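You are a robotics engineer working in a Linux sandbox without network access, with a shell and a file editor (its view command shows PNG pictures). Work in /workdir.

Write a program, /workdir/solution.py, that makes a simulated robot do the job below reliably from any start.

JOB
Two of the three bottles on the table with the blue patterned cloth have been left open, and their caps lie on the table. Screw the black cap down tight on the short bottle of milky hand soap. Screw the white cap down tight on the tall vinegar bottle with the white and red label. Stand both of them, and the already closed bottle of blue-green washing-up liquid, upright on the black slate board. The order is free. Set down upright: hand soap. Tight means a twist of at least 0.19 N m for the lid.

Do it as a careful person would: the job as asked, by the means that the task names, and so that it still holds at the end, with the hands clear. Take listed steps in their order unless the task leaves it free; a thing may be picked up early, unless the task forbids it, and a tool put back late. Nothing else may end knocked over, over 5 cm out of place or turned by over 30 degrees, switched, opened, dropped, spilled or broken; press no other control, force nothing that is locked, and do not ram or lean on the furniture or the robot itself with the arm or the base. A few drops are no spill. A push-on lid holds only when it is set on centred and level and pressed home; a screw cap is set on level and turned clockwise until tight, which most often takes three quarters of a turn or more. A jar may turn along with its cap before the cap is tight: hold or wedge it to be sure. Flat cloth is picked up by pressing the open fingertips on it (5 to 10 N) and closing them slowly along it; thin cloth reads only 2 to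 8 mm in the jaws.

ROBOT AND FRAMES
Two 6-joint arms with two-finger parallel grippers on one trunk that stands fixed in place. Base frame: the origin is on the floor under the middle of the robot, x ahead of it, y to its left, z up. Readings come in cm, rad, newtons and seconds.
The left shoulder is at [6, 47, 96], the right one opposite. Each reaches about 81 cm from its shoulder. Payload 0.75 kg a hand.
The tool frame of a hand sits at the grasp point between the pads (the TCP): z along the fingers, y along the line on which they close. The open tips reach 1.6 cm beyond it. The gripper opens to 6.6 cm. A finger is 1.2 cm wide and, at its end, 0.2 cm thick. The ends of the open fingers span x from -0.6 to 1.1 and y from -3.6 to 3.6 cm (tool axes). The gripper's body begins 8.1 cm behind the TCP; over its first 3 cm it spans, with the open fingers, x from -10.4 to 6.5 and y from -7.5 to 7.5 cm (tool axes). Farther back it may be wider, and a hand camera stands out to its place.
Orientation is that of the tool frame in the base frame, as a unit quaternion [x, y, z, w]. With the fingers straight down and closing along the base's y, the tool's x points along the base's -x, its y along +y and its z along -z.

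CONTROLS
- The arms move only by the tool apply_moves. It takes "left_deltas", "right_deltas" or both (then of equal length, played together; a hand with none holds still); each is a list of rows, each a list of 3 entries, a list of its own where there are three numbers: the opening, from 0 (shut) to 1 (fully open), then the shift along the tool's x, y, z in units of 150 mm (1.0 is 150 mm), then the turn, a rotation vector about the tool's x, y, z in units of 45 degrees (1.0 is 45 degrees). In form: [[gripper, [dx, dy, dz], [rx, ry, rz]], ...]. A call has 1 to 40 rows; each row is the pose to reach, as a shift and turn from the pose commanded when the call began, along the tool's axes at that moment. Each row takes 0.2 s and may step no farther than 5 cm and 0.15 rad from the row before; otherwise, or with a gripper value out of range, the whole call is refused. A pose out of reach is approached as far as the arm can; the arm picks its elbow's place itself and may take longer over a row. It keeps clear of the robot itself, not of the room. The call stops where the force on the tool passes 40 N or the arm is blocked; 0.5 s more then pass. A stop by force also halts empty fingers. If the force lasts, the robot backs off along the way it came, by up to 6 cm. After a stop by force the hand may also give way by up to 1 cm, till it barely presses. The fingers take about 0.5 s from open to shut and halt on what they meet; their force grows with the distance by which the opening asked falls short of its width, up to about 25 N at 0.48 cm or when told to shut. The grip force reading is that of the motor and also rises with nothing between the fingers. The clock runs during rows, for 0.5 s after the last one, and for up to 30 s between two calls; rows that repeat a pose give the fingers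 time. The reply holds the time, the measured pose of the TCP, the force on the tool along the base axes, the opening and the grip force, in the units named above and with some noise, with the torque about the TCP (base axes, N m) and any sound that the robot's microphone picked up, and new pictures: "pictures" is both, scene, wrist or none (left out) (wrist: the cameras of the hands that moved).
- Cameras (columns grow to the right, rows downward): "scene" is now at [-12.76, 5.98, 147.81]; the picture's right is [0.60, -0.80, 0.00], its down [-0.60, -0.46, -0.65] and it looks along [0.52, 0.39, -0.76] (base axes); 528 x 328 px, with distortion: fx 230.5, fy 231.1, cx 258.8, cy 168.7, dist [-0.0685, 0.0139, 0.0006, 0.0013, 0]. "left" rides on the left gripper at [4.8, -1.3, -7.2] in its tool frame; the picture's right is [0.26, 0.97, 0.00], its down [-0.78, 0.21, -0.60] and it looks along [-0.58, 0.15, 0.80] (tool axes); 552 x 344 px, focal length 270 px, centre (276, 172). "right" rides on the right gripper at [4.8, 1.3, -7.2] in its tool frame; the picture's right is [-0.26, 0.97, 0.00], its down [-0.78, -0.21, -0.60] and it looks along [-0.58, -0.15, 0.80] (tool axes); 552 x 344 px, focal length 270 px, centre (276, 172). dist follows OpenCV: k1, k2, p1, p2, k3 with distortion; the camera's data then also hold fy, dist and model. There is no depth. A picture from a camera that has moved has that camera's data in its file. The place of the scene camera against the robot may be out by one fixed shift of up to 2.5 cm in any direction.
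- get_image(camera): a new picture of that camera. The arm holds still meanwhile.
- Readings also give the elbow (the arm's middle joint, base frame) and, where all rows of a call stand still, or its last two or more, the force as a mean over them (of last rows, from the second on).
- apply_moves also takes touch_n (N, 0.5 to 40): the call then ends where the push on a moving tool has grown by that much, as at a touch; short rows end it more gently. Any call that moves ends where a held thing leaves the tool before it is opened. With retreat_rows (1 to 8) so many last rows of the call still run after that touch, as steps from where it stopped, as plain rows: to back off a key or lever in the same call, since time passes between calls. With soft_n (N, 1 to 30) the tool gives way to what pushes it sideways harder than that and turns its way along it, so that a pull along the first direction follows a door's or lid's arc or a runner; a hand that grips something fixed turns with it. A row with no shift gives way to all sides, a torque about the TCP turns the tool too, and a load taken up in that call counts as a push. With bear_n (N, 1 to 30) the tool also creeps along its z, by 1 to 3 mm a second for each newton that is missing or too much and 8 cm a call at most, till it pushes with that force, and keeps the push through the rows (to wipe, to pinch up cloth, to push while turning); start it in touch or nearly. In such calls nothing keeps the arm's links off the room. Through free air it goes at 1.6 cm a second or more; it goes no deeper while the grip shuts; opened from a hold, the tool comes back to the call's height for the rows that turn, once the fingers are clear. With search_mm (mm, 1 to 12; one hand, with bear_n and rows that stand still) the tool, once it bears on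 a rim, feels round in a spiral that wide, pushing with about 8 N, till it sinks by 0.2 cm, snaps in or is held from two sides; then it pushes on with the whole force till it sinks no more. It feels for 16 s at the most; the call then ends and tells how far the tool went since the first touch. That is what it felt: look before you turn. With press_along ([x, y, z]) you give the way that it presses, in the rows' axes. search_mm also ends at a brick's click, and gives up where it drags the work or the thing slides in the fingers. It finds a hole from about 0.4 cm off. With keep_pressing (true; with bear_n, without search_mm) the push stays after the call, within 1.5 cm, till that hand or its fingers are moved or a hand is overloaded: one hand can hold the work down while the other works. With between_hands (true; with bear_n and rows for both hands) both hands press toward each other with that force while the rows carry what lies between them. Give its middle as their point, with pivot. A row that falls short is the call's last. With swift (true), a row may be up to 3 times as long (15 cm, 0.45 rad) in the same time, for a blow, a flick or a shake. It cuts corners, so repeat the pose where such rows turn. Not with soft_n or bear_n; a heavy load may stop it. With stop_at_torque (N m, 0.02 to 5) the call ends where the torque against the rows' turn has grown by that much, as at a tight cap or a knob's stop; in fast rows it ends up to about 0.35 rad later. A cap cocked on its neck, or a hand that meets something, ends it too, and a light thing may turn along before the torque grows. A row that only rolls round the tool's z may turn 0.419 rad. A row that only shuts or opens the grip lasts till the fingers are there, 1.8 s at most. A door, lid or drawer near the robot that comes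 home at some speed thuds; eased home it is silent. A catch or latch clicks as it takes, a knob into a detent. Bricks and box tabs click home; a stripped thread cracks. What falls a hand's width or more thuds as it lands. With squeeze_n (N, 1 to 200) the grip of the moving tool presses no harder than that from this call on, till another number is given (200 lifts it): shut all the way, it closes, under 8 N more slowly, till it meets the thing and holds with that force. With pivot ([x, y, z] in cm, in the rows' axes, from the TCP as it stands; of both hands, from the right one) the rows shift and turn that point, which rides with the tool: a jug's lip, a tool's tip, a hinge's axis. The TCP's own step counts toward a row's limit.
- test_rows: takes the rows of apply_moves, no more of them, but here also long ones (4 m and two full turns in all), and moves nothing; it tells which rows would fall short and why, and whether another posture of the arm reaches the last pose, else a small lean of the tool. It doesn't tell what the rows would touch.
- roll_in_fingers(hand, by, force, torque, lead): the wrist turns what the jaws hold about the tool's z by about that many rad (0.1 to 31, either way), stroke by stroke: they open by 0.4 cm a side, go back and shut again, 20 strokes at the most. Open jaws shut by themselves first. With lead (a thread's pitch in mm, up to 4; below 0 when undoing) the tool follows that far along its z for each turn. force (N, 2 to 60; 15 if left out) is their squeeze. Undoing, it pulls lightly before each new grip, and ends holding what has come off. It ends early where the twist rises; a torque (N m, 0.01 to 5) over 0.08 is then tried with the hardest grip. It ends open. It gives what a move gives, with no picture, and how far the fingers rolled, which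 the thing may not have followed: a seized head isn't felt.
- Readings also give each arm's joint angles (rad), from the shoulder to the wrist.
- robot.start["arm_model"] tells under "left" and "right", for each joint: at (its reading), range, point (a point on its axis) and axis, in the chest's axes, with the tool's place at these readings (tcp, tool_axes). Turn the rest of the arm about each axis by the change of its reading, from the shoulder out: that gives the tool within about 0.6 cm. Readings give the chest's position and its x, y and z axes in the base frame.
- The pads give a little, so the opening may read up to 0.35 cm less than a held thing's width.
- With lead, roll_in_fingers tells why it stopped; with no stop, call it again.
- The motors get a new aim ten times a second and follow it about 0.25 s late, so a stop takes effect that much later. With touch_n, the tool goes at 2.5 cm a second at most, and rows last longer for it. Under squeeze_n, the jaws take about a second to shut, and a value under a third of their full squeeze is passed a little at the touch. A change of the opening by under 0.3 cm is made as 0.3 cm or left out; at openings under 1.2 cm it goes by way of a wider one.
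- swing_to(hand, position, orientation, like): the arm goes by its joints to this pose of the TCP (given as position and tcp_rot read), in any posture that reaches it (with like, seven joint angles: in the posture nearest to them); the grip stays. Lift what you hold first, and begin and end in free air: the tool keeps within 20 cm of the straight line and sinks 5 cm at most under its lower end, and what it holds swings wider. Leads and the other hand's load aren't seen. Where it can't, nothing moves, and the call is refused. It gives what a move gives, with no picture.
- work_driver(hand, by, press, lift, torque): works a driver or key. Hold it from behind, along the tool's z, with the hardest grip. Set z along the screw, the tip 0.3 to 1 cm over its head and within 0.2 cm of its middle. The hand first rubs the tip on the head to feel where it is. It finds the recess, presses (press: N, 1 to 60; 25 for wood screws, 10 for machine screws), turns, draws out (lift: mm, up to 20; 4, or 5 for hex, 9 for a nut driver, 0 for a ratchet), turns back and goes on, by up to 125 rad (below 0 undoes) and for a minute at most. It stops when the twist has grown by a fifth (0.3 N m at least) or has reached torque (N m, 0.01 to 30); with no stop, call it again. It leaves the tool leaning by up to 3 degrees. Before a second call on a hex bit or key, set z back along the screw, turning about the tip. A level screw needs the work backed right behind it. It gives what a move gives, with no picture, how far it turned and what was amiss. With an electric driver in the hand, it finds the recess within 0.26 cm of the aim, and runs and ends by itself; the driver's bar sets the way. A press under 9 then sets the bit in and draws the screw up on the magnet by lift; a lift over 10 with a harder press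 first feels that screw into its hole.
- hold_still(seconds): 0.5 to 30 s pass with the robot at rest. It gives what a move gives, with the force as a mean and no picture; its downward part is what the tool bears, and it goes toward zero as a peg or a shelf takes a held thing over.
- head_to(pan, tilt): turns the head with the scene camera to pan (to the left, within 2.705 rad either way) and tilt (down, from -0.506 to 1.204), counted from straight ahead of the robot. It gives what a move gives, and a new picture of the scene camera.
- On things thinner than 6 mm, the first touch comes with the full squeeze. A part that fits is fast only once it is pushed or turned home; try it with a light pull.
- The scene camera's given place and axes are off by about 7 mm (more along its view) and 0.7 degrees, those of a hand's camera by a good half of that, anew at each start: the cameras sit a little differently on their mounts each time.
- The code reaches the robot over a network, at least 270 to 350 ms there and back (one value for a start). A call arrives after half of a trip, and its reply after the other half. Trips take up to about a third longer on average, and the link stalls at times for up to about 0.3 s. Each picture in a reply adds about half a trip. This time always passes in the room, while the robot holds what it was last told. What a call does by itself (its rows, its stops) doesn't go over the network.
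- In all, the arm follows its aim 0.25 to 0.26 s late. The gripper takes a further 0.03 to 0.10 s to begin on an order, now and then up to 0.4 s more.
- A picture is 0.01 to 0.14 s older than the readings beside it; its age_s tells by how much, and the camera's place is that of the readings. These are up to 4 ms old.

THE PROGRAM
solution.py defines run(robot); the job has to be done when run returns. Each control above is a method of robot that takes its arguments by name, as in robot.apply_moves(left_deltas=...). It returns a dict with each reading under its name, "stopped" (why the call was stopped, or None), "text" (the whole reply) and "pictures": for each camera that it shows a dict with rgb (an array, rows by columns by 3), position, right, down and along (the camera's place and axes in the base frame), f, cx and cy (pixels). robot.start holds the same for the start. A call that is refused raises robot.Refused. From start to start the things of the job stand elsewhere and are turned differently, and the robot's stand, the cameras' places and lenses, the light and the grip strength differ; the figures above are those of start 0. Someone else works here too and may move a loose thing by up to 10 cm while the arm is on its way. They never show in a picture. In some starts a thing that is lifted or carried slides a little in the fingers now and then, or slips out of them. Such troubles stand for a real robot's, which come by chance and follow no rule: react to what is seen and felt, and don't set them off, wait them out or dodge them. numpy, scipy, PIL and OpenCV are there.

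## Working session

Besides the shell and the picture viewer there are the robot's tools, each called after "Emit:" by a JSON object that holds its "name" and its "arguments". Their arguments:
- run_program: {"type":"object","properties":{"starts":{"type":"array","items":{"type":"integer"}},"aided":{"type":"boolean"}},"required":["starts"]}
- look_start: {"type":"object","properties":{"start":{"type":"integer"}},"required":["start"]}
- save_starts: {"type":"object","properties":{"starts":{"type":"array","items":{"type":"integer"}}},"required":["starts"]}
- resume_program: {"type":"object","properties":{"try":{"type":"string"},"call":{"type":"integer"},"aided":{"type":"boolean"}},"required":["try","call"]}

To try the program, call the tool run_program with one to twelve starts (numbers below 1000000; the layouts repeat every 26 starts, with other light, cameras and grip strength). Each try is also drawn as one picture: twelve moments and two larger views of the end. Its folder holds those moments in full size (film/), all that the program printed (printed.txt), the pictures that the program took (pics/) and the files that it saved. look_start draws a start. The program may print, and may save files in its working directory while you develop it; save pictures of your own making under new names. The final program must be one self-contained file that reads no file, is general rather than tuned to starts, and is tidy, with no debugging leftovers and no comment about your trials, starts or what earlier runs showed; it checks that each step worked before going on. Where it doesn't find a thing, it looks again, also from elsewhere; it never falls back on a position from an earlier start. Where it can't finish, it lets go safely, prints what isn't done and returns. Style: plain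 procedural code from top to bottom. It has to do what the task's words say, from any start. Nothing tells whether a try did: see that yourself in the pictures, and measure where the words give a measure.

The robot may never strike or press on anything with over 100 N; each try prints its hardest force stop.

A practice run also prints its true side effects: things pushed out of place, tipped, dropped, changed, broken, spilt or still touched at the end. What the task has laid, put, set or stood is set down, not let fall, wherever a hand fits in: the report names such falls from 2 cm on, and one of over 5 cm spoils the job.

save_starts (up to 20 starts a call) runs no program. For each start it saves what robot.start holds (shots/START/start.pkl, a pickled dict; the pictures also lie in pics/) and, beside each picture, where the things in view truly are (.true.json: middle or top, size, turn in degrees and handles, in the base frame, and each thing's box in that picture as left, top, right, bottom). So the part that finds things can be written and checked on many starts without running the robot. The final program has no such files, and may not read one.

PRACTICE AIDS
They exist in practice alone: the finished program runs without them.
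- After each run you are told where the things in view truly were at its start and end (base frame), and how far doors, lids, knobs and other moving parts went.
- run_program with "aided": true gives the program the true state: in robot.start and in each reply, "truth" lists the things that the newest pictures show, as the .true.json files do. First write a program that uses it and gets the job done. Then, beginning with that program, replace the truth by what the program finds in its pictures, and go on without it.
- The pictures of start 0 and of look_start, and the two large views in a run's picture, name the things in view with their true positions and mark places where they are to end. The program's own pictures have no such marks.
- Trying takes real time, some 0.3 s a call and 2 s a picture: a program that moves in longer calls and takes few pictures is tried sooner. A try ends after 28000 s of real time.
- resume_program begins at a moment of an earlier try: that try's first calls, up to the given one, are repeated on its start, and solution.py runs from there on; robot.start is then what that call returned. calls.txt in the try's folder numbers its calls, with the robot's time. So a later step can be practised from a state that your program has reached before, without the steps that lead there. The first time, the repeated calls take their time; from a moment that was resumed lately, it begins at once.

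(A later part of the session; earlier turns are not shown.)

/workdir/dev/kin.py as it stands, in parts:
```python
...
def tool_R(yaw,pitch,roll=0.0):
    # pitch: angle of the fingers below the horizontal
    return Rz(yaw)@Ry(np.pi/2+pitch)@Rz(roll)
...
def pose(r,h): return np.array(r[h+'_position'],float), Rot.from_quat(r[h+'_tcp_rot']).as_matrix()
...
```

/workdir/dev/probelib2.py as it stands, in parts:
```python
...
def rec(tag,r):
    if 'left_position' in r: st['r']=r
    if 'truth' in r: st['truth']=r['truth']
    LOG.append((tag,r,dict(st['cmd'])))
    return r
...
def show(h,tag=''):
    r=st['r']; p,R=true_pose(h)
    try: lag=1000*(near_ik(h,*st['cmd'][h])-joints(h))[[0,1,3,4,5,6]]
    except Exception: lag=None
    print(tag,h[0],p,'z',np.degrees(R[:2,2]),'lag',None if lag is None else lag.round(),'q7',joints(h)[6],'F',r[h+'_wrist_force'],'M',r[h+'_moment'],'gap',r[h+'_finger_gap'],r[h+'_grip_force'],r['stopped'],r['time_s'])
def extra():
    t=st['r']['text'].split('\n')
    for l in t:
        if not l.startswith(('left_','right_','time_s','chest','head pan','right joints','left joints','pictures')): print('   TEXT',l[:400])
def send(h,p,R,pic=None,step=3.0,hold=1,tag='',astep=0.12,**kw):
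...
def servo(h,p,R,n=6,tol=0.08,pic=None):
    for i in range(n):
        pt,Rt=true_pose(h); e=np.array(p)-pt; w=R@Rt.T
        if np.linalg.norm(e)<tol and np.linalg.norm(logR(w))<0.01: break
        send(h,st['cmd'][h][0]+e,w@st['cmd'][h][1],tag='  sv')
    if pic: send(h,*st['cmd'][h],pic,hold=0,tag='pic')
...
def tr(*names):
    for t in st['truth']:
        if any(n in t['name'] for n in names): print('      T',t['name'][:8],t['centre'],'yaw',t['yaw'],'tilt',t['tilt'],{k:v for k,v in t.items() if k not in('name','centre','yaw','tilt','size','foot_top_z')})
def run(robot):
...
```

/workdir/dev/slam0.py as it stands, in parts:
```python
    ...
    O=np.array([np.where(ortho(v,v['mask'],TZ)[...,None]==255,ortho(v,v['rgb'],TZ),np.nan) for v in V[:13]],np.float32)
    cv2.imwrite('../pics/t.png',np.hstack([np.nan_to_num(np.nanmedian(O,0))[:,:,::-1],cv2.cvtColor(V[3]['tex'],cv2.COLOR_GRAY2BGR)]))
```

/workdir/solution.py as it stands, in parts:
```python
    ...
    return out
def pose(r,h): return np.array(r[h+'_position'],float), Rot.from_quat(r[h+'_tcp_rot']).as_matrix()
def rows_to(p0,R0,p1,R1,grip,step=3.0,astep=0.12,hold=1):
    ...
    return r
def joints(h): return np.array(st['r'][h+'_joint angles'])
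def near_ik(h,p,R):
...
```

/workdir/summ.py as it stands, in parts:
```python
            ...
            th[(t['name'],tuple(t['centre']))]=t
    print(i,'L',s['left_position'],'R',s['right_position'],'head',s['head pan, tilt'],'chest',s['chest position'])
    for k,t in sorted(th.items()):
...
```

```bash
cd /workdir/dev; head -26 ../runs/006_start1/printed.txt | cut -c1-190; cat > showlog.py <<'E'
import pickle, sys, cv2, numpy as np
# showlog.py run cam-filter cols scale idx...
L=pickle.load(open(f'../runs/{sys.argv[1]}/log.pkl','rb'))
ims=[]
for n,e in enumerate(L):
    for c,p in e[1].get('pictures',{}).items():
        if c[0] in sys.argv[2]:
            im=(255*(p['rgb'][:,:,::-1]/255.)**0.75).astype(np.uint8); sc=float(sys.argv[4])
            im=cv2.resize(im,(int(552*sc),int(344*sc)),interpolation=cv2.INTER_CUBIC if sc>1 else cv2.INTER_AREA)
            cv2.putText(im,f'{len(ims)} call{n} {c}',(5,15),0,0.5,(0,255,255),1); ims.append(im)
print(len(ims))
if sys.argv[5:]: ims=[ims[int(i)] for i in sys.argv[5:]]
cols=int(sys.argv[3])
while len(ims)%cols: ims.append(np.zeros_like(ims[0]))
cv2.imwrite('../pics/t.png',np.vstack([np.hstack(ims[i:i+cols]) for i in range(0,len(ims),cols)]))
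E
python3 showlog.py 006_start1 r 3 1 1 2 3 4 5 6
```

```text
go l [ 30.18  34.96 111.85] z [-0.67 -0.72] lag [ 13. -10.   5. -16.  -0.  10.] q7 -0.056 F [11.7, -6.8, 7.8] M [-0.07, -0.32, 0.1] gap 6.6 0.1 None 3.3
go r [ 30.17 -31.96 107.77] z [-0.44 -0.16] lag [  3. -13.   4.  -2.  -2.   2.] q7 -0.016 F [11.2, 7.7, 7.9] M [-0.24, 0.18, 0.02] gap 6.6 0.0 None 5.3
go r [ 32.33 -26.66  84.7 ] z [0.42 0.7 ] lag [  1.  10.  16.  -7. -13.  10.] q7 0.073 F [4.4, 0.7, 7.3] M [-0.23, 0.24, 0.1] gap 6.6 0.0 None 8.2
  sv r [ 31.84 -26.79  79.95] z [0.06 0.35] lag [ -3.  15.   8. -11.  -6.   2.] q7 0.079 F [3.1, 2.1, 6.8] M [-0.1, 0.33, 0.03] gap 6.6 0.0 None 11.4
  sv r [ 31.72 -27.13  79.83] z [-0.52 -0.2 ] lag [-6. 12.  3. -9. -6.  2.] q7 0.079 F [-5.3, -2.4, 3.8] M [0.24, -0.18, -0.07] gap 6.6 0.0 None 12.7
  sv r [ 31.84 -27.17  79.86] z [-0.53 -0.2 ] lag [ -3.  10.  -1. -12. -12.   8.] q7 0.079 F [-11.1, -7.9, 0.6] M [0.22, -0.26, -0.14] gap 6.6 0.1 None 14.0
  sv r [ 32.01 -27.19  79.87] z [ 0.04 -0.4 ] lag [ -1.   6.  -1.  -6. -12.   6.] q7 0.089 F [-3.6, -4.9, 1.8] M [-0.14, 0.32, -0.06] gap 6.6 0.1 None 15.3
  sv r [ 32.01 -27.03  79.88] z [-0.07 -0.07] lag [ 0.  3. -1. -6. -8.  9.] q7 0.079 F [-6.7, -4.9, 0.5] M [-0.21, 0.06, 0.1] gap 6.6 0.1 None 16.5
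  sv r [ 32.06 -27.    79.9 ] z [ 0.03 -0.02] lag [ 1. -1. -1. -7. -7. 15.] q7 0.077 F [-5.7, -3.4, 1.2] M [-0.2, 0.05, 0.1] gap 6.6 0.0 None 17.8
pic r [ 32.09 -27.    79.91] z [ 0.04 -0.03] lag [ 1. -1.  1. -7. -7. 15.] q7 0.077 F [-2.1, -1.4, 1.4] M [-0.26, 0.23, 0.09] gap 6.6 0.0 None 18.9
  sv r [ 32.43 -26.57  77.42] z [0.6  0.96] lag [  2.  13.  11.  -9. -14.  14.] q7 0.072 F [3.6, 0.4, 5.1] M [-0.21, 0.21, 0.1] gap 6.6 0.1 None 20.5
  sv r [ 32.14 -27.01  76.75] z [0.17 0.01] lag [  4.  11.  13.  -6. -11.  11.] q7 0.086 F [4.5, 0.6, 5.0] M [0.02, 0.24, -0.01] gap 6.6 0.1 None 21.9
  sv r [ 31.88 -26.97  76.68] z [ 0.15 -0.24] lag [ 1.  8. 10. -1. -6.  3.] q7 0.093 F [5.0, 2.1, 5.3] M [-0.09, 0.36, -0.02] gap 6.6 0.0 None 23.1
  sv r [ 31.85 -27.01  76.66] z [-0.04 -0.05] lag [-4.  6.  8. -0.  0.  1.] q7 0.082 F [3.4, 3.3, 3.1] M [-0.23, 0.17, 0.09] gap 6.6 0.0 None 24.4
  sv r [ 31.85 -27.16  76.65] z [-0.43 -0.03] lag [-0.  2.  4. -5.  1.  5.] q7 0.077 F [-5.4, -3.6, 2.3] M [0.16, -0.37, 0.07] gap 6.6 0.2 None 25.7
  sv r [ 31.75 -27.14  76.66] z [-0.56 -0.34] lag [-1.  1. -0. -6. -5.  3.] q7 0.084 F [-1.1, -2.2, 0.4] M [-0.1, 0.22, -0.06] gap 6.6 0.1 None 27.0
pic r [ 31.76 -27.12  76.67] z [-0.52 -0.45] lag [-1.  1. -0. -4. -5.  3.] q7 0.084 F [-1.3, -1.8, 0.4] M [-0.1, 0.23, -0.07] gap 6.6 0.0 None 28.1
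grip r [ 31.81 -27.08  76.69] z [-0.54 -0.07] lag [  1.   1.   1. -13.  -5.  12.] q7 0.075 F [-3.1, -1.3, 0.5] M [0.09, -0.29, 0.08] gap 2.88 23.6 None 30.4
      T lid [31.9, -26.8, 75.8] yaw 0.0 tilt 1 {}
      T lid [38.5, -7.1, 94.2] yaw -48.0 tilt 0 {}
      T lid [32.0, 7.0, 75.7] yaw 0.0 tilt 0 {}
go r [ 31.56 -27.31  81.22] z [-1.15 -0.73] lag [  1. -21.  -6.  -4.   1.   3.] q7 0.08 F [-1.8, -2.1, -10.1] M [0.21, -0.31, 0.02] gap 2.88 24.1 None 32.1
      T lid [31.6, -27.0, 80.3] yaw 0.0 tilt 1 {}
      T lid [38.5, -7.1, 94.2] yaw -48.0 tilt 0 {}
      T lid [32.0, 7.0, 75.7] yaw 0.0 tilt 0 {}
go r [ 32.15 -26.85 109.39] z [-0.78 -0.59] lag [ -3. -19.   0.   2.   0.  -4.] q7 0.087 F [-2.2, -0.4, -9.9] M [0.13, -0.35, -0.05] gap 2.88 23.3 None 35.6
7
```

View /workdir/pics/t.png

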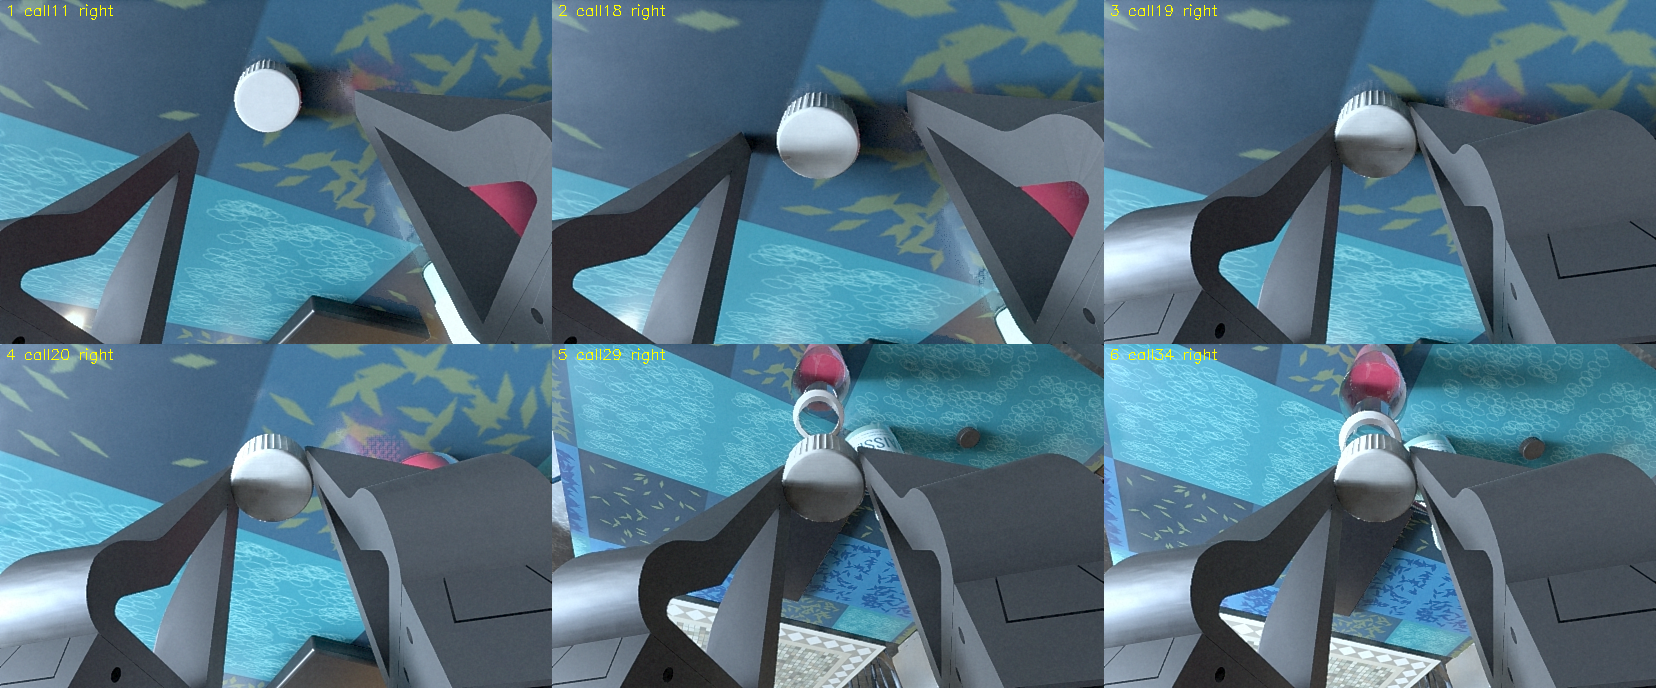

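```bash
cd /workdir/dev && cat > probe3.py <<'E'
def main(robot):
    h='right'; R=tool_R(0.65,D)
    servo(h,[31.3,-17.9,104.2],R,n=4); tr('lid','vin')
    r=robot.apply_moves(right_deltas=[[0,[0,0,0],[0,0,0]]]*10,bear_n=6,pictures='wrist'); rec('b',r); st['cmd'][h]=pose(r,h); show(h,'bear'); extra(); tr('lid','vin')
    r=robot.apply_moves(right_deltas=[[0,[0,0,0],[0,0,0]]]*10,bear_n=6,pictures='wrist'); rec('b',r); st['cmd'][h]=pose(r,h); show(h,'bear'); extra(); tr('lid','vin')
    for k in range(2):
        r=robot.apply_moves(right_deltas=[[0,[0,0,0],[0,0,(i+1)*0.15/(np.pi/4)]] for i in range(8)],bear_n=6,pictures='wrist'); rec('b',r); st['cmd'][h]=pose(r,h); show(h,'turn'); extra(); tr('lid','vin')
    for k in range(2):
        r=robot.roll_in_fingers(hand=h,by=6.0,force=20,torque=0.25,lead=3); rec('b',r); st['cmd'][h]=pose(r,h); show(h,'roll'); extra()
        rec('im',robot.get_image(camera=h)); tr('lid','vin')
E
sed -i "s/if any(n in t\['name'\] for n in names): print/if any(n in t['name'] for n in names) and not (t['name']=='lid' and t['centre'][2] in (94.2,75.7)): print/" probelib2.py
cat kin.py probelib2.py probe3.py > ../solution.py
```

```text
(no output)
```

Emit:
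{"name": "resume_program", "arguments": {"try": "006_start1", "call": 34, "aided": true}}

```text
start 1: the program ran to its end; ended at 131 s after 9 calls; force stops 0; side effects: none; picture: runs/007_start1/film.png
truly, at the start (base frame, cm): washing-up liquid bottle middle [38.5, -7.1, 84.8], turned -48.0 degrees; slate board middle [64.0, -10.0, 75.8], turned 0.0 degrees; hand soap bottle middle [42.0, 4.0, 82.8], turned 0.0 degrees; vinegar cleaner bottle middle [31.3, -17.6, 88.3], turned 119.0 degrees; lid middle [38.5, -7.1, 94.2], turned -48.0 degrees; lid middle [32.0, 7.0, 75.7], turned 0.0 degrees; lid middle [32.0, -27.0, 75.7], turned 0.0 degrees
truly, at the end (base frame, cm): washing-up liquid bottle middle [38.5, -7.1, 84.8], turned -48.0 degrees; slate board middle [64.0, -10.0, 75.8], turned 0.0 degrees; hand soap bottle middle [42.0, 4.0, 82.8], turned 0.0 degrees; vinegar cleaner bottle middle [31.1, -17.3, 88.3], turned 102.0 degrees; lid middle [31.1, -17.3, 101.4], turned -140.0 degrees; lid middle [38.5, -7.1, 94.2], turned -48.0 degrees; lid middle [32.0, 7.0, 75.7], turned 0.0 degrees
  sv r [ 31.29 -17.88 104.27] z [-0.21 -0.01] lag [ 1. -4.  7. -4. -7.  4.] q7 0.278 F [7.2, 9.2, 7.6] M [-0.35, 0.18, -0.05] gap 2.88 24.1 None 54.6
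      T vinegar  [31.3, -17.6, 88.3] yaw 120.0 tilt 0 {}
      T lid [31.3, -17.5, 103.3] yaw 0.0 tilt 1 {}
bear r [ 31.37 -17.8  102.56] z [0.46 0.91] lag [-0. -1.  2.  0.  1. -1.] q7 0.278 F [5.2, 6.2, 14.8] M [-0.29, 0.1, -0.03] gap 2.88 23.7 None 57.5
      T vinegar  [31.4, -17.5, 88.3] yaw 120.0 tilt 1 {}
      T lid [31.4, -17.4, 101.6] yaw 1.0 tilt 0 {}
bear r [ 31.37 -17.81 102.55] z [0.56 0.95] lag [ 0. -2.  2. -1. -2. -1.] q7 0.278 F [5.2, 4.0, 14.1] M [-0.31, 0.34, 0.06] gap 2.88 24.3 None 60.6
      T vinegar  [31.4, -17.5, 88.3] yaw 120.0 tilt 1 {}
      T lid [31.4, -17.4, 101.6] yaw 1.0 tilt 0 {}
turn r [ 31.37 -17.85 102.48] z [0.84 0.82] lag [ 2. -2.  2. -2.  1.  1.] q7 1.473 F [2.5, 0.0, 10.4] M [-0.2, -0.22, 0.07] gap 2.88 23.7 None 63.3
      T vinegar  [31.3, -17.4, 88.3] yaw 112.0 tilt 1 {}
      T lid [31.4, -17.3, 101.5] yaw -68.0 tilt 1 {}
turn r [ 31.33 -17.65 102.4 ] z [0.89 1.39] lag [-1. -1.  1. -0. -0.  0.] q7 2.669 F [6.8, 6.9, 16.8] M [-0.31, 0.16, 0.08] gap 2.88 23.7 None 66.0
      T vinegar  [31.3, -17.2, 88.3] yaw 105.0 tilt 1 {}
      T lid [31.5, -17.0, 101.4] yaw -137.0 tilt 1 {}
roll r [ 31.2  -17.87 102.94] z [-0.45  0.56] lag [-0. -2.  2.  1. -1. -1.] q7 2.751 F [4.4, 3.3, 4.1] M [-0.18, 0.15, 0.07] gap 2.88 18.3 the arm has no room for the strokes 92.7
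   TEXT fingers rolled: 0.052
   TEXT strokes: 3
   TEXT stopped: the arm has no room for the strokes
      T vinegar  [31.2, -17.4, 88.3] yaw 103.0 tilt 0 {}
      T lid [31.3, -17.4, 101.4] yaw -139.0 tilt 1 {}
roll r [ 31.12 -18.13 106.48] z [-1.66  0.55] lag [ 0. -2.  2. -0.  0. -1.] q7 3.056 F [-5.3, -6.1, -7.9] M [0.29, -0.21, -0.07] gap 6.56 0.0 the force on the tool changed by as much as was asked; the commanded pose is now the measured one 130.4
   TEXT stopped: the force on the tool changed by as much as was asked; the commanded pose is now the measured one
   TEXT fingers rolled: 0.017
   TEXT strokes: 1
      T vinegar  [31.1, -17.3, 88.3] yaw 102.0 tilt 0 {}
      T lid [31.1, -17.3, 101.4] yaw -140.0 tilt 0 {}
```

```bash
cd /workdir/dev && tail -10 ../runs/007_start1/calls.txt; cat > probe3.py <<'E'
def raw(h,rows,tag,**kw):
    r=st['robot'].apply_moves(**{h+'_deltas':rows},**kw); rec('b',r); st['cmd'][h]=pose(r,h); show(h,tag); extra(); tr('lid','vin'); return r
def turn(g,a,step): 
    n=int(np.ceil(abs(a)/step)); return [[g,[0,0,0],[0,0,a*(i+1)/n/(np.pi/4)]] for i in range(n)]
def main(robot):
    h='right'
    raw(h,[[0.65,[0,0,0],[0,0,0]]]*2,'open')
    raw(h,turn(0.65,-5.2,0.4),'back')
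    raw(h,[[0,[0,0,0],[0,0,0]]]*3,'shut')
    for k in range(9):
        raw(h,turn(0,0.6,0.1),'turn',bear_n=20,stop_at_torque=0.3,pictures='wrist')
E
cat kin.py probelib2.py probe3.py > ../solution.py
```

```text
34 53.0 s apply_moves
35 54.6 s apply_moves
36 57.5 s apply_moves
37 60.6 s apply_moves
38 63.3 s apply_moves
39 66.0 s apply_moves
40 92.7 s roll_in_fingers
41 93.0 s get_image
42 130.4 s roll_in_fingers
43 130.8 s get_image
```

Emit:
{"name": "resume_program", "arguments": {"try": "007_start1", "call": 39, "aided": true}}

```text
start 1: the program ran to its end; ended at 94 s after 12 calls; force stops 0; side effects: pink cleaner is still touched; picture: runs/008_start1/film.png
truly, at the start (base frame, cm): washing-up liquid bottle middle [38.5, -7.1, 84.8], turned -48.0 degrees; slate board middle [64.0, -10.0, 75.8], turned 0.0 degrees; hand soap bottle middle [42.0, 4.0, 82.8], turned 0.0 degrees; vinegar cleaner bottle middle [31.3, -17.6, 88.3], turned 119.0 degrees; lid middle [38.5, -7.1, 94.2], turned -48.0 degrees; lid middle [32.0, 7.0, 75.7], turned 0.0 degrees; lid middle [32.0, -27.0, 75.7], turned 0.0 degrees
truly, at the end (base frame, cm): washing-up liquid bottle middle [38.5, -7.1, 84.8], turned -48.0 degrees; slate board middle [64.0, -10.0, 75.8], turned 0.0 degrees; hand soap bottle middle [42.0, 4.0, 82.8], turned 0.0 degrees; vinegar cleaner bottle middle [32.1, -17.0, 88.4], turned -61.0 degrees; lid middle [31.7, -16.7, 101.3], turned -68.0 degrees; lid middle [38.5, -7.1, 94.2], turned -48.0 degrees; lid middle [32.0, 7.0, 75.7], turned 0.0 degrees
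 q7 -2.522 F [-3.2, -3.1, 1.5] M [-0.06, -0.13, 0.03] gap 2.8 23.7 None 72.8
      T vinegar  [31.1, -17.4, 88.3] yaw 105.0 tilt 0 {}
      T lid [31.1, -17.4, 101.4] yaw -137.0 tilt 0 {}
turn r [ 31.49 -17.47 101.61] z [2.08 2.43] lag [-0. -1. -0.  2.  1. -0.] q7 -1.925 F [3.3, 1.9, 23.6] M [-0.13, -0.05, 0.12] gap 2.8 23.7 None 74.9
      T vinegar  [31.3, -17.1, 88.3] yaw 104.0 tilt 1 {}
      T lid [31.4, -16.9, 101.4] yaw -170.0 tilt 1 {}
turn r [ 31.47 -17.41 101.1 ] z [2.15 2.83] lag [-0. -3.  2. -1. -1. -0.] q7 -1.333 F [6.3, 5.6, 28.7] M [-0.48, 0.23, 0.18] gap 2.64 23.7 None 77.3
      T vinegar  [31.3, -17.0, 88.3] yaw 103.0 tilt 2 {}
      T lid [31.4, -16.7, 101.4] yaw 156.0 tilt 2 {}
turn r [ 31.39 -17.18 100.81] z [2.31 3.33] lag [-1. -3.  4.  2. -1.  0.] q7 -0.735 F [5.4, 6.7, 33.1] M [-0.5, 0.41, 0.2] gap 2.56 24.1 None 79.6
      T vinegar  [31.2, -16.7, 88.3] yaw 88.0 tilt 2 {}
      T lid [31.5, -16.4, 101.4] yaw 122.0 tilt 2 {}
turn r [ 31.23 -17.13 100.43] z [1.97 3.25] lag [-0. -2. -0. -0.  0.  2.] q7 -0.133 F [2.2, 3.8, 28.6] M [-0.46, 0.22, 0.19] gap 2.48 23.5 None 82.0
      T vinegar  [31.1, -16.4, 88.3] yaw 73.0 tilt 2 {}
      T lid [31.5, -16.4, 101.3] yaw 88.0 tilt 2 {}
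turn r [ 31.35 -17.09  99.79] z [2.06 3.02] lag [-1. -0.  0. -2.  1.  2.] q7 0.461 F [3.2, 3.3, 27.5] M [-0.49, 0.24, 0.16] gap 2.4 24.6 None 84.2
      T vinegar  [31.3, -16.4, 88.4] yaw 62.0 tilt 2 {}
      T lid [31.8, -16.5, 101.3] yaw 56.0 tilt 2 {}
turn r [ 31.39 -17.15  99.44] z [2.22 2.93] lag [ 1. -1.  2. -0.  0.  2.] q7 1.065 F [0.7, 1.6, 26.8] M [-0.5, 0.17, 0.16] gap 2.36 24.6 None 86.4
      T vinegar  [31.7, -16.2, 88.4] yaw 33.0 tilt 3 {}
      T lid [31.9, -16.8, 101.3] yaw 26.0 tilt 3 {}
turn r [ 31.47 -17.13  99.23] z [2.33 3.01] lag [ 0. -0.  1. -1.  1. -1.] q7 1.662 F [0.1, 0.3, 28.5] M [-0.78, 0.15, 0.22] gap 2.32 24.1 None 88.7
      T vinegar  [32.1, -16.4, 88.4] yaw 2.0 tilt 3 {}
      T lid [31.8, -17.0, 101.3] yaw -6.0 tilt 3 {}
turn r [ 31.51 -17.05  98.53] z [2.25 2.91] lag [ 1. -2.  3. -2. -1.  2.] q7 2.264 F [3.5, 1.9, 22.9] M [-0.2, 0.07, 0.13] gap 2.32 23.6 None 90.9
      T vinegar  [32.2, -16.7, 88.4] yaw -28.0 tilt 3 {}
      T lid [31.6, -16.9, 101.3] yaw -36.0 tilt 3 {}
turn r [ 31.74 -17.01  98.  ] z [2.84 2.87] lag [-0. -3.  3. -1. -1.  1.] q7 2.868 F [6.9, 5.4, 30.8] M [-0.54, 0.02, 0.19] gap 2.36 24.4 None 93.2
      T vinegar  [32.1, -17.0, 88.4] yaw -61.0 tilt 3 {}
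      T lid [31.7, -16.7, 101.3] yaw -68.0 tilt 3 {}
```

```bash
cd /workdir/dev
cat > p0_head.py <<'E'
"""Cap two open bottles and stand all three bottles on the slate board.

Lengths are in cm and angles in rad. The hand cameras are located against the pattern of the
table cloth, which calibrates the joints; all later poses are true poses in the base frame.
"""
import cv2
import numpy as np
from scipy import ndimage, optimize, sparse
from scipy.sparse import csgraph
from scipy.spatial.transform import Rotation

HANDS = ("left", "right")
SIDE = {"left": 1, "right": -1}
OTHER = {"left": "right", "right": "left"}
DOWN = np.pi / 2
UP = np.array([0.0, 0.0, 1.0])
TABLE = 74.9

state = {}
arms = {}
things = {}
E
cat > p1_kin.py <<'E'


# ---------------------------------------------------------------- kinematics

def turn(axis, angle):
    """Rotation matrices about one coordinate axis."""
    angle = np.asarray(angle, float)
    i, j = (axis + 1) % 3, (axis + 2) % 3
    m = np.zeros(angle.shape + (3, 3))
    m[..., axis, axis] = 1
    m[..., i, i] = m[..., j, j] = np.cos(angle)
    m[..., j, i] = np.sin(angle)
    m[..., i, j] = -m[..., j, i]
    return m


def rot_exp(vector):
    return Rotation.from_rotvec(vector).as_matrix()


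def rot_log(matrix):
    return Rotation.from_matrix(matrix).as_rotvec()


def tool_axes(yaw, pitch, roll=0.0):
    """Fingers pointing along yaw and down by pitch; a roll of pi puts the camera on top."""
    return turn(2, yaw) @ turn(1, DOWN + np.asarray(pitch)) @ turn(2, roll)


def set_up_arm(hand, start):
    model = start["arm_model"][hand]
    points = np.array(model["point"]) + start["chest position"]
    shoulder, elbow, wrist = points[1], points[3], points[5]
    at = model["at"]
    radial = np.array([np.cos(at[0]), -SIDE[hand] * np.sin(at[0]), 0.0])
    upper = elbow - shoulder
    limits = np.delete(np.array(model["range"]), 2, axis=0)
    arms[hand] = {
        "shoulder": shoulder,
        "links": (np.linalg.norm(upper), np.linalg.norm(wrist - elbow),
                  np.linalg.norm(np.array(model["tcp"]) - model["point"][5])),
        "crank": np.arctan2(upper @ radial, upper[2]) - at[1],
        "low": limits[:, 0], "high": limits[:, 1],
        "calibration": np.zeros(16), "grip": 1.0, "command": read_pose(hand),
    }


def forward(hand, q):
    """TCP, tool axes, elbow and wrist for joint angles q (..., 6)."""
    arm, sign = arms[hand], -SIDE[hand]
    upper, fore, tool = arm["links"]
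    waist = turn(2, sign * q[..., 0])
    elbow = arm["shoulder"] + upper * (waist @ turn(1, q[..., 1] + arm["crank"]))[..., 2]
    forearm = waist @ turn(1, q[..., 1] + q[..., 2])
    wrist = elbow + fore * forearm[..., 2]
    axes = forearm @ turn(2, sign * q[..., 3]) @ turn(1, q[..., 4]) @ turn(2, sign * q[..., 5])
    return wrist + tool * axes[..., 2], axes, elbow, wrist


def inverse(hand, position, axes):
    """Joint angles, elbow up and wrist bent forward; NaN where the pose is out of reach."""
    arm, sign = arms[hand], -SIDE[hand]
    upper, fore, tool = arm["links"]
    w = np.asarray(position, float) - tool * axes[..., 2] - arm["shoulder"]
    waist = np.arctan2(w[..., 1], w[..., 0])
    cosine = ((w ** 2).sum(-1) - upper ** 2 - fore ** 2) / (2 * upper * fore)
    bend = np.arccos(np.where(np.abs(cosine) < 1, cosine, np.nan))
    lean = (np.arctan2(np.hypot(w[..., 0], w[..., 1]), w[..., 2])
            - np.arctan2(fore * np.sin(bend), upper + fore * np.cos(bend)))
    m = np.swapaxes(turn(2, waist) @ turn(1, lean + bend), -1, -2) @ axes
    return np.stack([sign * waist, lean - arm["crank"], bend + arm["crank"],
                     sign * np.arctan2(m[..., 1, 2], m[..., 0, 2]),
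                     np.arccos(np.clip(m[..., 2, 2], -1, 1)),
                     sign * np.arctan2(m[..., 2, 1], -m[..., 2, 0])], -1)


def joint_error(hand, q, calibration):
    """True minus read joint angles: fixed offsets, and sag under the arm's own weight."""
    tcp, axes, elbow, wrist = forward(hand, q)
    shoulder = arms[hand]["shoulder"]
    masses = [(shoulder + elbow) / 2, (elbow + wrist) / 2, (wrist + tcp) / 2]
    waist = turn(2, -SIDE[hand] * q[..., 0])
    forearm = waist @ turn(1, q[..., 1] + q[..., 2])
    hinges = [(shoulder, waist[..., 1], 0), (elbow, waist[..., 1], 1),
              (wrist, -SIDE[hand] * forearm[..., 2], 2),
              (wrist, (forearm @ turn(2, -SIDE[hand] * q[..., 3]))[..., 1], 2)]
    error = np.zeros(q.shape) + calibration[:6]
    for k, (origin, axis, first) in enumerate(hinges):
        torque = 0.09 * (np.cross(sum(m - origin for m in masses[first:]), -UP) * axis).sum(-1)
        error[..., k + 1] += calibration[6 + k] * torque
    return error


def read_pose(hand):
    reply = state["reply"]
    return (np.array(reply[hand + "_position"], float),
            Rotation.from_quat(reply[hand + "_tcp_rot"]).as_matrix())


def read_joints(hand):
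    return np.delete(np.array(state["reply"][hand + "_joint angles"], float), 2)


def joints(hand):
    """The true joint angles."""
    q = read_joints(hand)
    return q + joint_error(hand, q, arms[hand]["calibration"])


def tool_pose(hand):
    """The true pose of the TCP."""
    return forward(hand, joints(hand))[:2]
E
cat > p2_motion.py <<'E'


# ---------------------------------------------------------------- motion

def call(control, **arguments):
    reply = getattr(state["robot"], control)(**arguments)
    if "left_position" in reply:
        state["reply"] = reply
    return reply


def send(hand, positions, axes, **options):
    """One apply_moves call through poses given as the motors count them; True if not stopped."""
    arm = arms[hand]
    origin, frame = arm["command"]
    shifts = (positions - origin) @ frame / 15.0
    turns = rot_log(frame.T @ axes) / (np.pi / 4)
    rows = [[arm["grip"], s.tolist(), t.tolist()] for s, t in zip(shifts, turns)]
    reply = call("apply_moves", **{hand + "_deltas": rows}, **options)
    if reply["stopped"] or "bear_n" in options:
        arm["command"] = read_pose(hand)
    else:
        arm["command"] = positions[-1], axes[-1]
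    return not reply["stopped"]


def spaced(hand, path, step):
    """Resample a path of joint angles into rows of at most step cm, eased at both ends."""
    knots = np.arange(len(path))
    fine = np.linspace(0, knots[-1], 30 * len(path))
    q = np.stack([np.interp(fine, knots, column) for column in path.T], -1)
    positions, axes = forward(hand, q)[:2]
    angles = np.linalg.norm(rot_log(np.swapaxes(axes[:-1], 1, 2) @ axes[1:]), axis=1)
    lengths = np.maximum(np.linalg.norm(np.diff(positions, axis=0), axis=1) / step, angles / 0.13)
    along = np.r_[0, np.cumsum(lengths + 1e-9)]
    weights = np.ones(int(along[-1]) + 2)
    weights[[0, -1]] = 0.5
    marks = np.cumsum(weights) / weights.sum() * along[-1]
    return np.stack([np.interp(marks, along, column) for column in q.T], -1)


def follow(hand, path, step=3.5, **options):
    """Move through true joint angles; after a stop by force, go on slowly from there."""
    path = np.atleast_2d(path)
    path = path - joint_error(hand, path, arms[hand]["calibration"])
    for _ in range(3):
        begin = inverse(hand, *arms[hand]["command"])
        path = spaced(hand, np.vstack([begin, path]), step)
        while len(path) and send(hand, *forward(hand, path[:40])[:2], **options):
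            path = path[40:]
        if not len(path):
            return True
        path = path[np.abs(path[:40] - read_joints(hand)).max(1).argmin():]
        step = min(step, 1.0)
    return False
E
cat > devhook.py <<'E'


# ======== development only
import pickle, traceback, time
np.set_printoptions(precision=2,suppress=True,linewidth=200)
LOG=[]
_call=call
def call(control,**a):
    r=_call(control,**a)
    LOG.append((control,r,{k:v for k,v in a.items() if not k.endswith('deltas')}))
    if 'truth' in r: state['truth']=r['truth']
    if r.get('stopped'): print('   [%d] stopped:'%len(LOG),r['stopped'][:150])
    for l in r['text'].split('\n'):
        if 'sound' in l or 'heard' in l or 'microphone' in l: print('   [%d]'%len(LOG),l)
    return r
def dump():
    pickle.dump([('start',state['robot'].start,{})]+LOG,open('log.pkl','wb'))
E
cat > probe4.py <<'E'
SURVEY=[(30,30,112,-0.6,DOWN,0),(29,13,112,-0.4,DOWN,0),(33,22,112,-0.9,1.35,1.5),(38,12,113,-1.25,0.95,np.pi),
        (42,6,114,-1.3,0.5,np.pi),(50,16,112,-0.6,1.0,-1.6),(36,32,112,-0.4,1.3,-1.2)]
def survey_pose(hand,k):
    x,y,z,yaw,pitch,roll=SURVEY[k]; s=SIDE[hand]
    return inverse(hand,[x,s*y,z],tool_axes(s*yaw,pitch,s*roll))
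def park(hand): return inverse(hand,[30,SIDE[hand]*47,115],tool_axes(0,DOWN))
def run(robot):
    state.update(robot=robot,reply=robot.start)
    for h in HANDS: set_up_arm(h,robot.start)
    try:
        for h in HANDS: follow(h,park(h))
        call('head_to',pan=0.0,tilt=0.9)
        for h in HANDS:
            for k in range(len(SURVEY)):
                follow(h,survey_pose(h,k)); send(h,*[a[None] for a in arms[h]['command']],pictures='wrist')
            follow(h,park(h))
    except Exception: traceback.print_exc()
    dump()
E
cat p0_head.py p1_kin.py p2_motion.py devhook.py probe4.py > ../solution.py
python3 - <<'E'
import sys,pickle; sys.path.insert(0,'/workdir')
from solution import *
s=pickle.load(open('/workdir/shots/1/start.pkl','rb')); state['reply']=s
for h in HANDS:
    set_up_arm(h,s); print(arms[h]['links'],arms[h]['crank'],tool_pose(h)[0],read_pose(h)[0])
for k in range(len(SURVEY)): print(survey_pose('left',k))
P=np.array([park('left')]+[survey_pose('left',k) for k in range(len(SURVEY))]+[park('left')])
for a,b in zip(P,P[1:]):
    q=spaced('left',np.array([a,b]),3.5); p,R,_,_=forward('left',q)
    c=np.array([[0,0,1.6],[-10.4,3,-8.1],[-10.4,-3,-8.1],[6.5,0,-7],[3,7.5,-8.1],[3,-7.5,-8.1],[-3,7.5,-8.1],[-3,-7.5,-8.1],[0,3.6,1.6],[0,-3.6,1.6]])
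    print(len(q),(p[:,None]+c@np.swapaxes(R,1,2))[...,2].min())
E
```

```text
(np.float64(30.591026462019872), np.float64(29.99617475612516), np.float64(19.98238724477133)) 0.19594239222080279 [ 28.59   4.92 112.11] [ 28.62   4.93 112.19]
(np.float64(30.58201595709478), np.float64(29.996168088607583), np.float64(19.98145139873478)) 0.19619621269426277 [ 29.25 -19.94 112.35] [ 29.26 -19.91 112.34]
[ 0.62 -0.2   1.59 -0.    1.75  0.02]
[ 0.98  0.21  1.09 -0.    1.84  0.58]
[ 0.73 -0.1   1.5   0.04  1.52 -1.67]
[0.7  0.05 1.41 0.34 1.16 2.54]
[0.66 0.12 1.5  0.87 0.76 2.09]
[ 0.62  0.26  1.13 -0.01  1.18  1.62]
[ 0.48 -0.24  1.66 -0.02  1.46  1.27]
7 110.4
6 110.4
17 109.65239356680827
35 109.28619856002935
5 108.75648821903417
11 108.43831501931504
8 108.95685063498107
8 109.8271057541285
```

```bash
cd /workdir/dev && python3 - <<'E'
s=open('p1_kin.py').read()
s=s.replace('''    return np.delete(np.array(state["reply"][hand + "_joint angles"], float), 2)
''','''    return inverse(hand, *read_pose(hand))
''')
open('p1_kin.py','w').write(s)
E
cat p0_head.py p1_kin.py p2_motion.py devhook.py probe4.py > ../solution.py
```

```text
(no output)
```

Emit:
{"name": "run_program", "arguments": {"starts": [0,2,4,11,14,25], "aided": true}}

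```text
start 0: the program ran to its end; ended at 74 s after 33 calls; force stops 0; side effects: none; picture: runs/009_start0/film.png
truly, at the start (base frame, cm): washing-up liquid bottle middle [30.8, 18.3, 84.8], turned 74.0 degrees; slate board middle [67.9, 17.2, 75.8], turned -170.0 degrees; hand soap bottle middle [42.0, 34.0, 82.8], turned 0.0 degrees; vinegar cleaner bottle middle [45.6, 12.7, 88.3], turned -153.0 degrees; lid middle [30.8, 18.3, 94.2], turned 74.0 degrees; lid middle [32.0, 37.0, 75.7], turned 0.0 degrees
truly, at the end (base frame, cm): washing-up liquid bottle middle [30.8, 18.3, 84.8], turned 74.0 degrees; slate board middle [67.9, 17.2, 75.8], turned -170.0 degrees; hand soap bottle middle [42.0, 34.0, 82.8], turned 0.0 degrees; vinegar cleaner bottle middle [45.6, 12.7, 88.3], turned -153.0 degrees; lid middle [30.8, 18.3, 94.2], turned 74.0 degrees; lid middle [32.0, 37.0, 75.7], turned 0.0 degrees

start 2: the program ran to its end; ended at 74 s after 33 calls; force stops 0; side effects: none; picture: runs/009_start2/film.png
truly, at the start (base frame, cm): washing-up liquid bottle middle [42.8, 6.1, 84.8], turned -108.0 degrees; slate board middle [64.0, 10.0, 75.8], turned 0.0 degrees; hand soap bottle middle [42.0, 24.0, 82.8], turned 0.0 degrees; vinegar cleaner bottle middle [42.0, -4.0, 88.3], turned 0.0 degrees; lid middle [42.8, 6.1, 94.2], turned -108.0 degrees; lid middle [32.0, 27.0, 75.7], turned 0.0 degrees
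truly, at the end (base frame, cm): washing-up liquid bottle middle [42.8, 6.1, 84.8], turned -108.0 degrees; slate board middle [64.0, 10.0, 75.8], turned 0.0 degrees; hand soap bottle middle [42.0, 24.0, 82.8], turned 0.0 degrees; vinegar cleaner bottle middle [42.0, -4.0, 88.3], turned 0.0 degrees; lid middle [32.0, 27.0, 75.7], turned 0.0 degrees

start 4: the program ran to its end; ended at 79 s after 33 calls; force stops 0; side effects: none; picture: runs/009_start4/film.png
truly, at the start (base frame, cm): washing-up liquid bottle middle [27.8, -3.7, 84.8], turned -110.0 degrees; slate board middle [58.5, 4.8, 75.8], turned -178.0 degrees; hand soap bottle middle [37.0, 19.0, 82.8], turned 0.0 degrees; vinegar cleaner bottle middle [37.0, -9.0, 88.3], turned 0.0 degrees; lid middle [27.8, -3.7, 94.2], turned -110.0 degrees; lid middle [27.0, -12.0, 75.7], turned 0.0 degrees; lid middle [27.0, 22.0, 75.7], turned 0.0 degrees
truly, at the end (base frame, cm): washing-up liquid bottle middle [27.8, -3.7, 84.8], turned -110.0 degrees; slate board middle [58.5, 4.8, 75.8], turned -178.0 degrees; hand soap bottle middle [37.0, 19.0, 82.8], turned 0.0 degrees; vinegar cleaner bottle middle [37.0, -9.0, 88.3], turned 0.0 degrees

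start 11: the program ran to its end; ended at 78 s after 33 calls; force stops 0; side effects: none; picture: runs/009_start11/film.png
truly, at the start (base frame, cm): washing-up liquid bottle middle [36.6, 1.7, 84.8], turned -33.0 degrees; slate board middle [59.0, 0.0, 75.8], turned 0.0 degrees; hand soap bottle middle [37.0, 14.0, 82.8], turned 0.0 degrees; vinegar cleaner bottle middle [28.0, -6.6, 88.3], turned 179.0 degrees; lid middle [36.6, 1.7, 94.2], turned -33.0 degrees; lid middle [27.0, 17.0, 75.7], turned 0.0 degrees; lid middle [27.0, -17.0, 75.7], turned 0.0 degrees
truly, at the end (base frame, cm): washing-up liquid bottle middle [36.6, 1.7, 84.8], turned -33.0 degrees; slate board middle [59.0, 0.0, 75.8], turned 0.0 degrees; hand soap bottle middle [37.0, 14.0, 82.8], turned 0.0 degrees; vinegar cleaner bottle middle [28.0, -6.6, 88.3], turned 179.0 degrees

start 14: the program ran to its end; ended at 76 s after 33 calls; force stops 0; side effects: none; picture: runs/009_start14/film.png
truly, at the start (base frame, cm): washing-up liquid bottle middle [36.8, -16.8, 84.8], turned 103.0 degrees; slate board middle [66.0, -17.2, 75.8], turned 4.0 degrees; hand soap bottle middle [37.0, -1.0, 82.8], turned 0.0 degrees; vinegar cleaner bottle middle [37.0, -29.0, 88.3], turned 0.0 degrees; lid middle [36.8, -16.8, 94.2], turned 103.0 degrees; lid middle [27.0, -32.0, 75.7], turned 0.0 degrees
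truly, at the end (base frame, cm): washing-up liquid bottle middle [36.8, -16.8, 84.8], turned 103.0 degrees; slate board middle [66.0, -17.2, 75.8], turned 4.0 degrees; hand soap bottle middle [37.0, -1.0, 82.8], turned 0.0 degrees; vinegar cleaner bottle middle [37.0, -29.0, 88.3], turned 0.0 degrees; lid middle [36.8, -16.8, 94.2], turned 103.0 degrees; lid middle [27.0, -32.0, 75.7], turned 0.0 degrees

start 25: the program ran to its end; ended at 75 s after 33 calls; force stops 0; side effects: none; picture: runs/009_start25/film.png
truly, at the start (base frame, cm): washing-up liquid bottle middle [31.6, -19.3, 84.8], turned 130.0 degrees; slate board middle [68.8, -17.8, 75.8], turned 173.0 degrees; hand soap bottle middle [41.8, -14.3, 82.8], turned 171.0 degrees; vinegar cleaner bottle middle [45.0, -23.0, 88.3], turned 98.0 degrees; lid middle [31.6, -19.3, 94.2], turned 130.0 degrees; lid middle [37.0, -32.0, 75.7], turned 0.0 degrees
truly, at the end (base frame, cm): washing-up liquid bottle middle [31.6, -19.3, 84.8], turned 130.0 degrees; slate board middle [68.8, -17.8, 75.8], turned 173.0 degrees; hand soap bottle middle [41.8, -14.3, 82.8], turned 171.0 degrees; vinegar cleaner bottle middle [45.0, -23.0, 88.3], turned 98.0 degrees; lid middle [31.6, -19.3, 94.2], turned 130.0 degrees; lid middle [37.0, -32.0, 75.7], turned 0.0 degrees
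```

```bash
cd /workdir/dev; du -sh ../runs/009_start0; df -h /workdir | tail -1; python3 showlog.py 009_start4 lrs 4 0.72 3 4 5 6 7 8 9 10 11 12 13 14 15 16 17
```

```text
21M	../runs/009_start0
/dev/vda        252G  1.7G   80G   3% /
18
```

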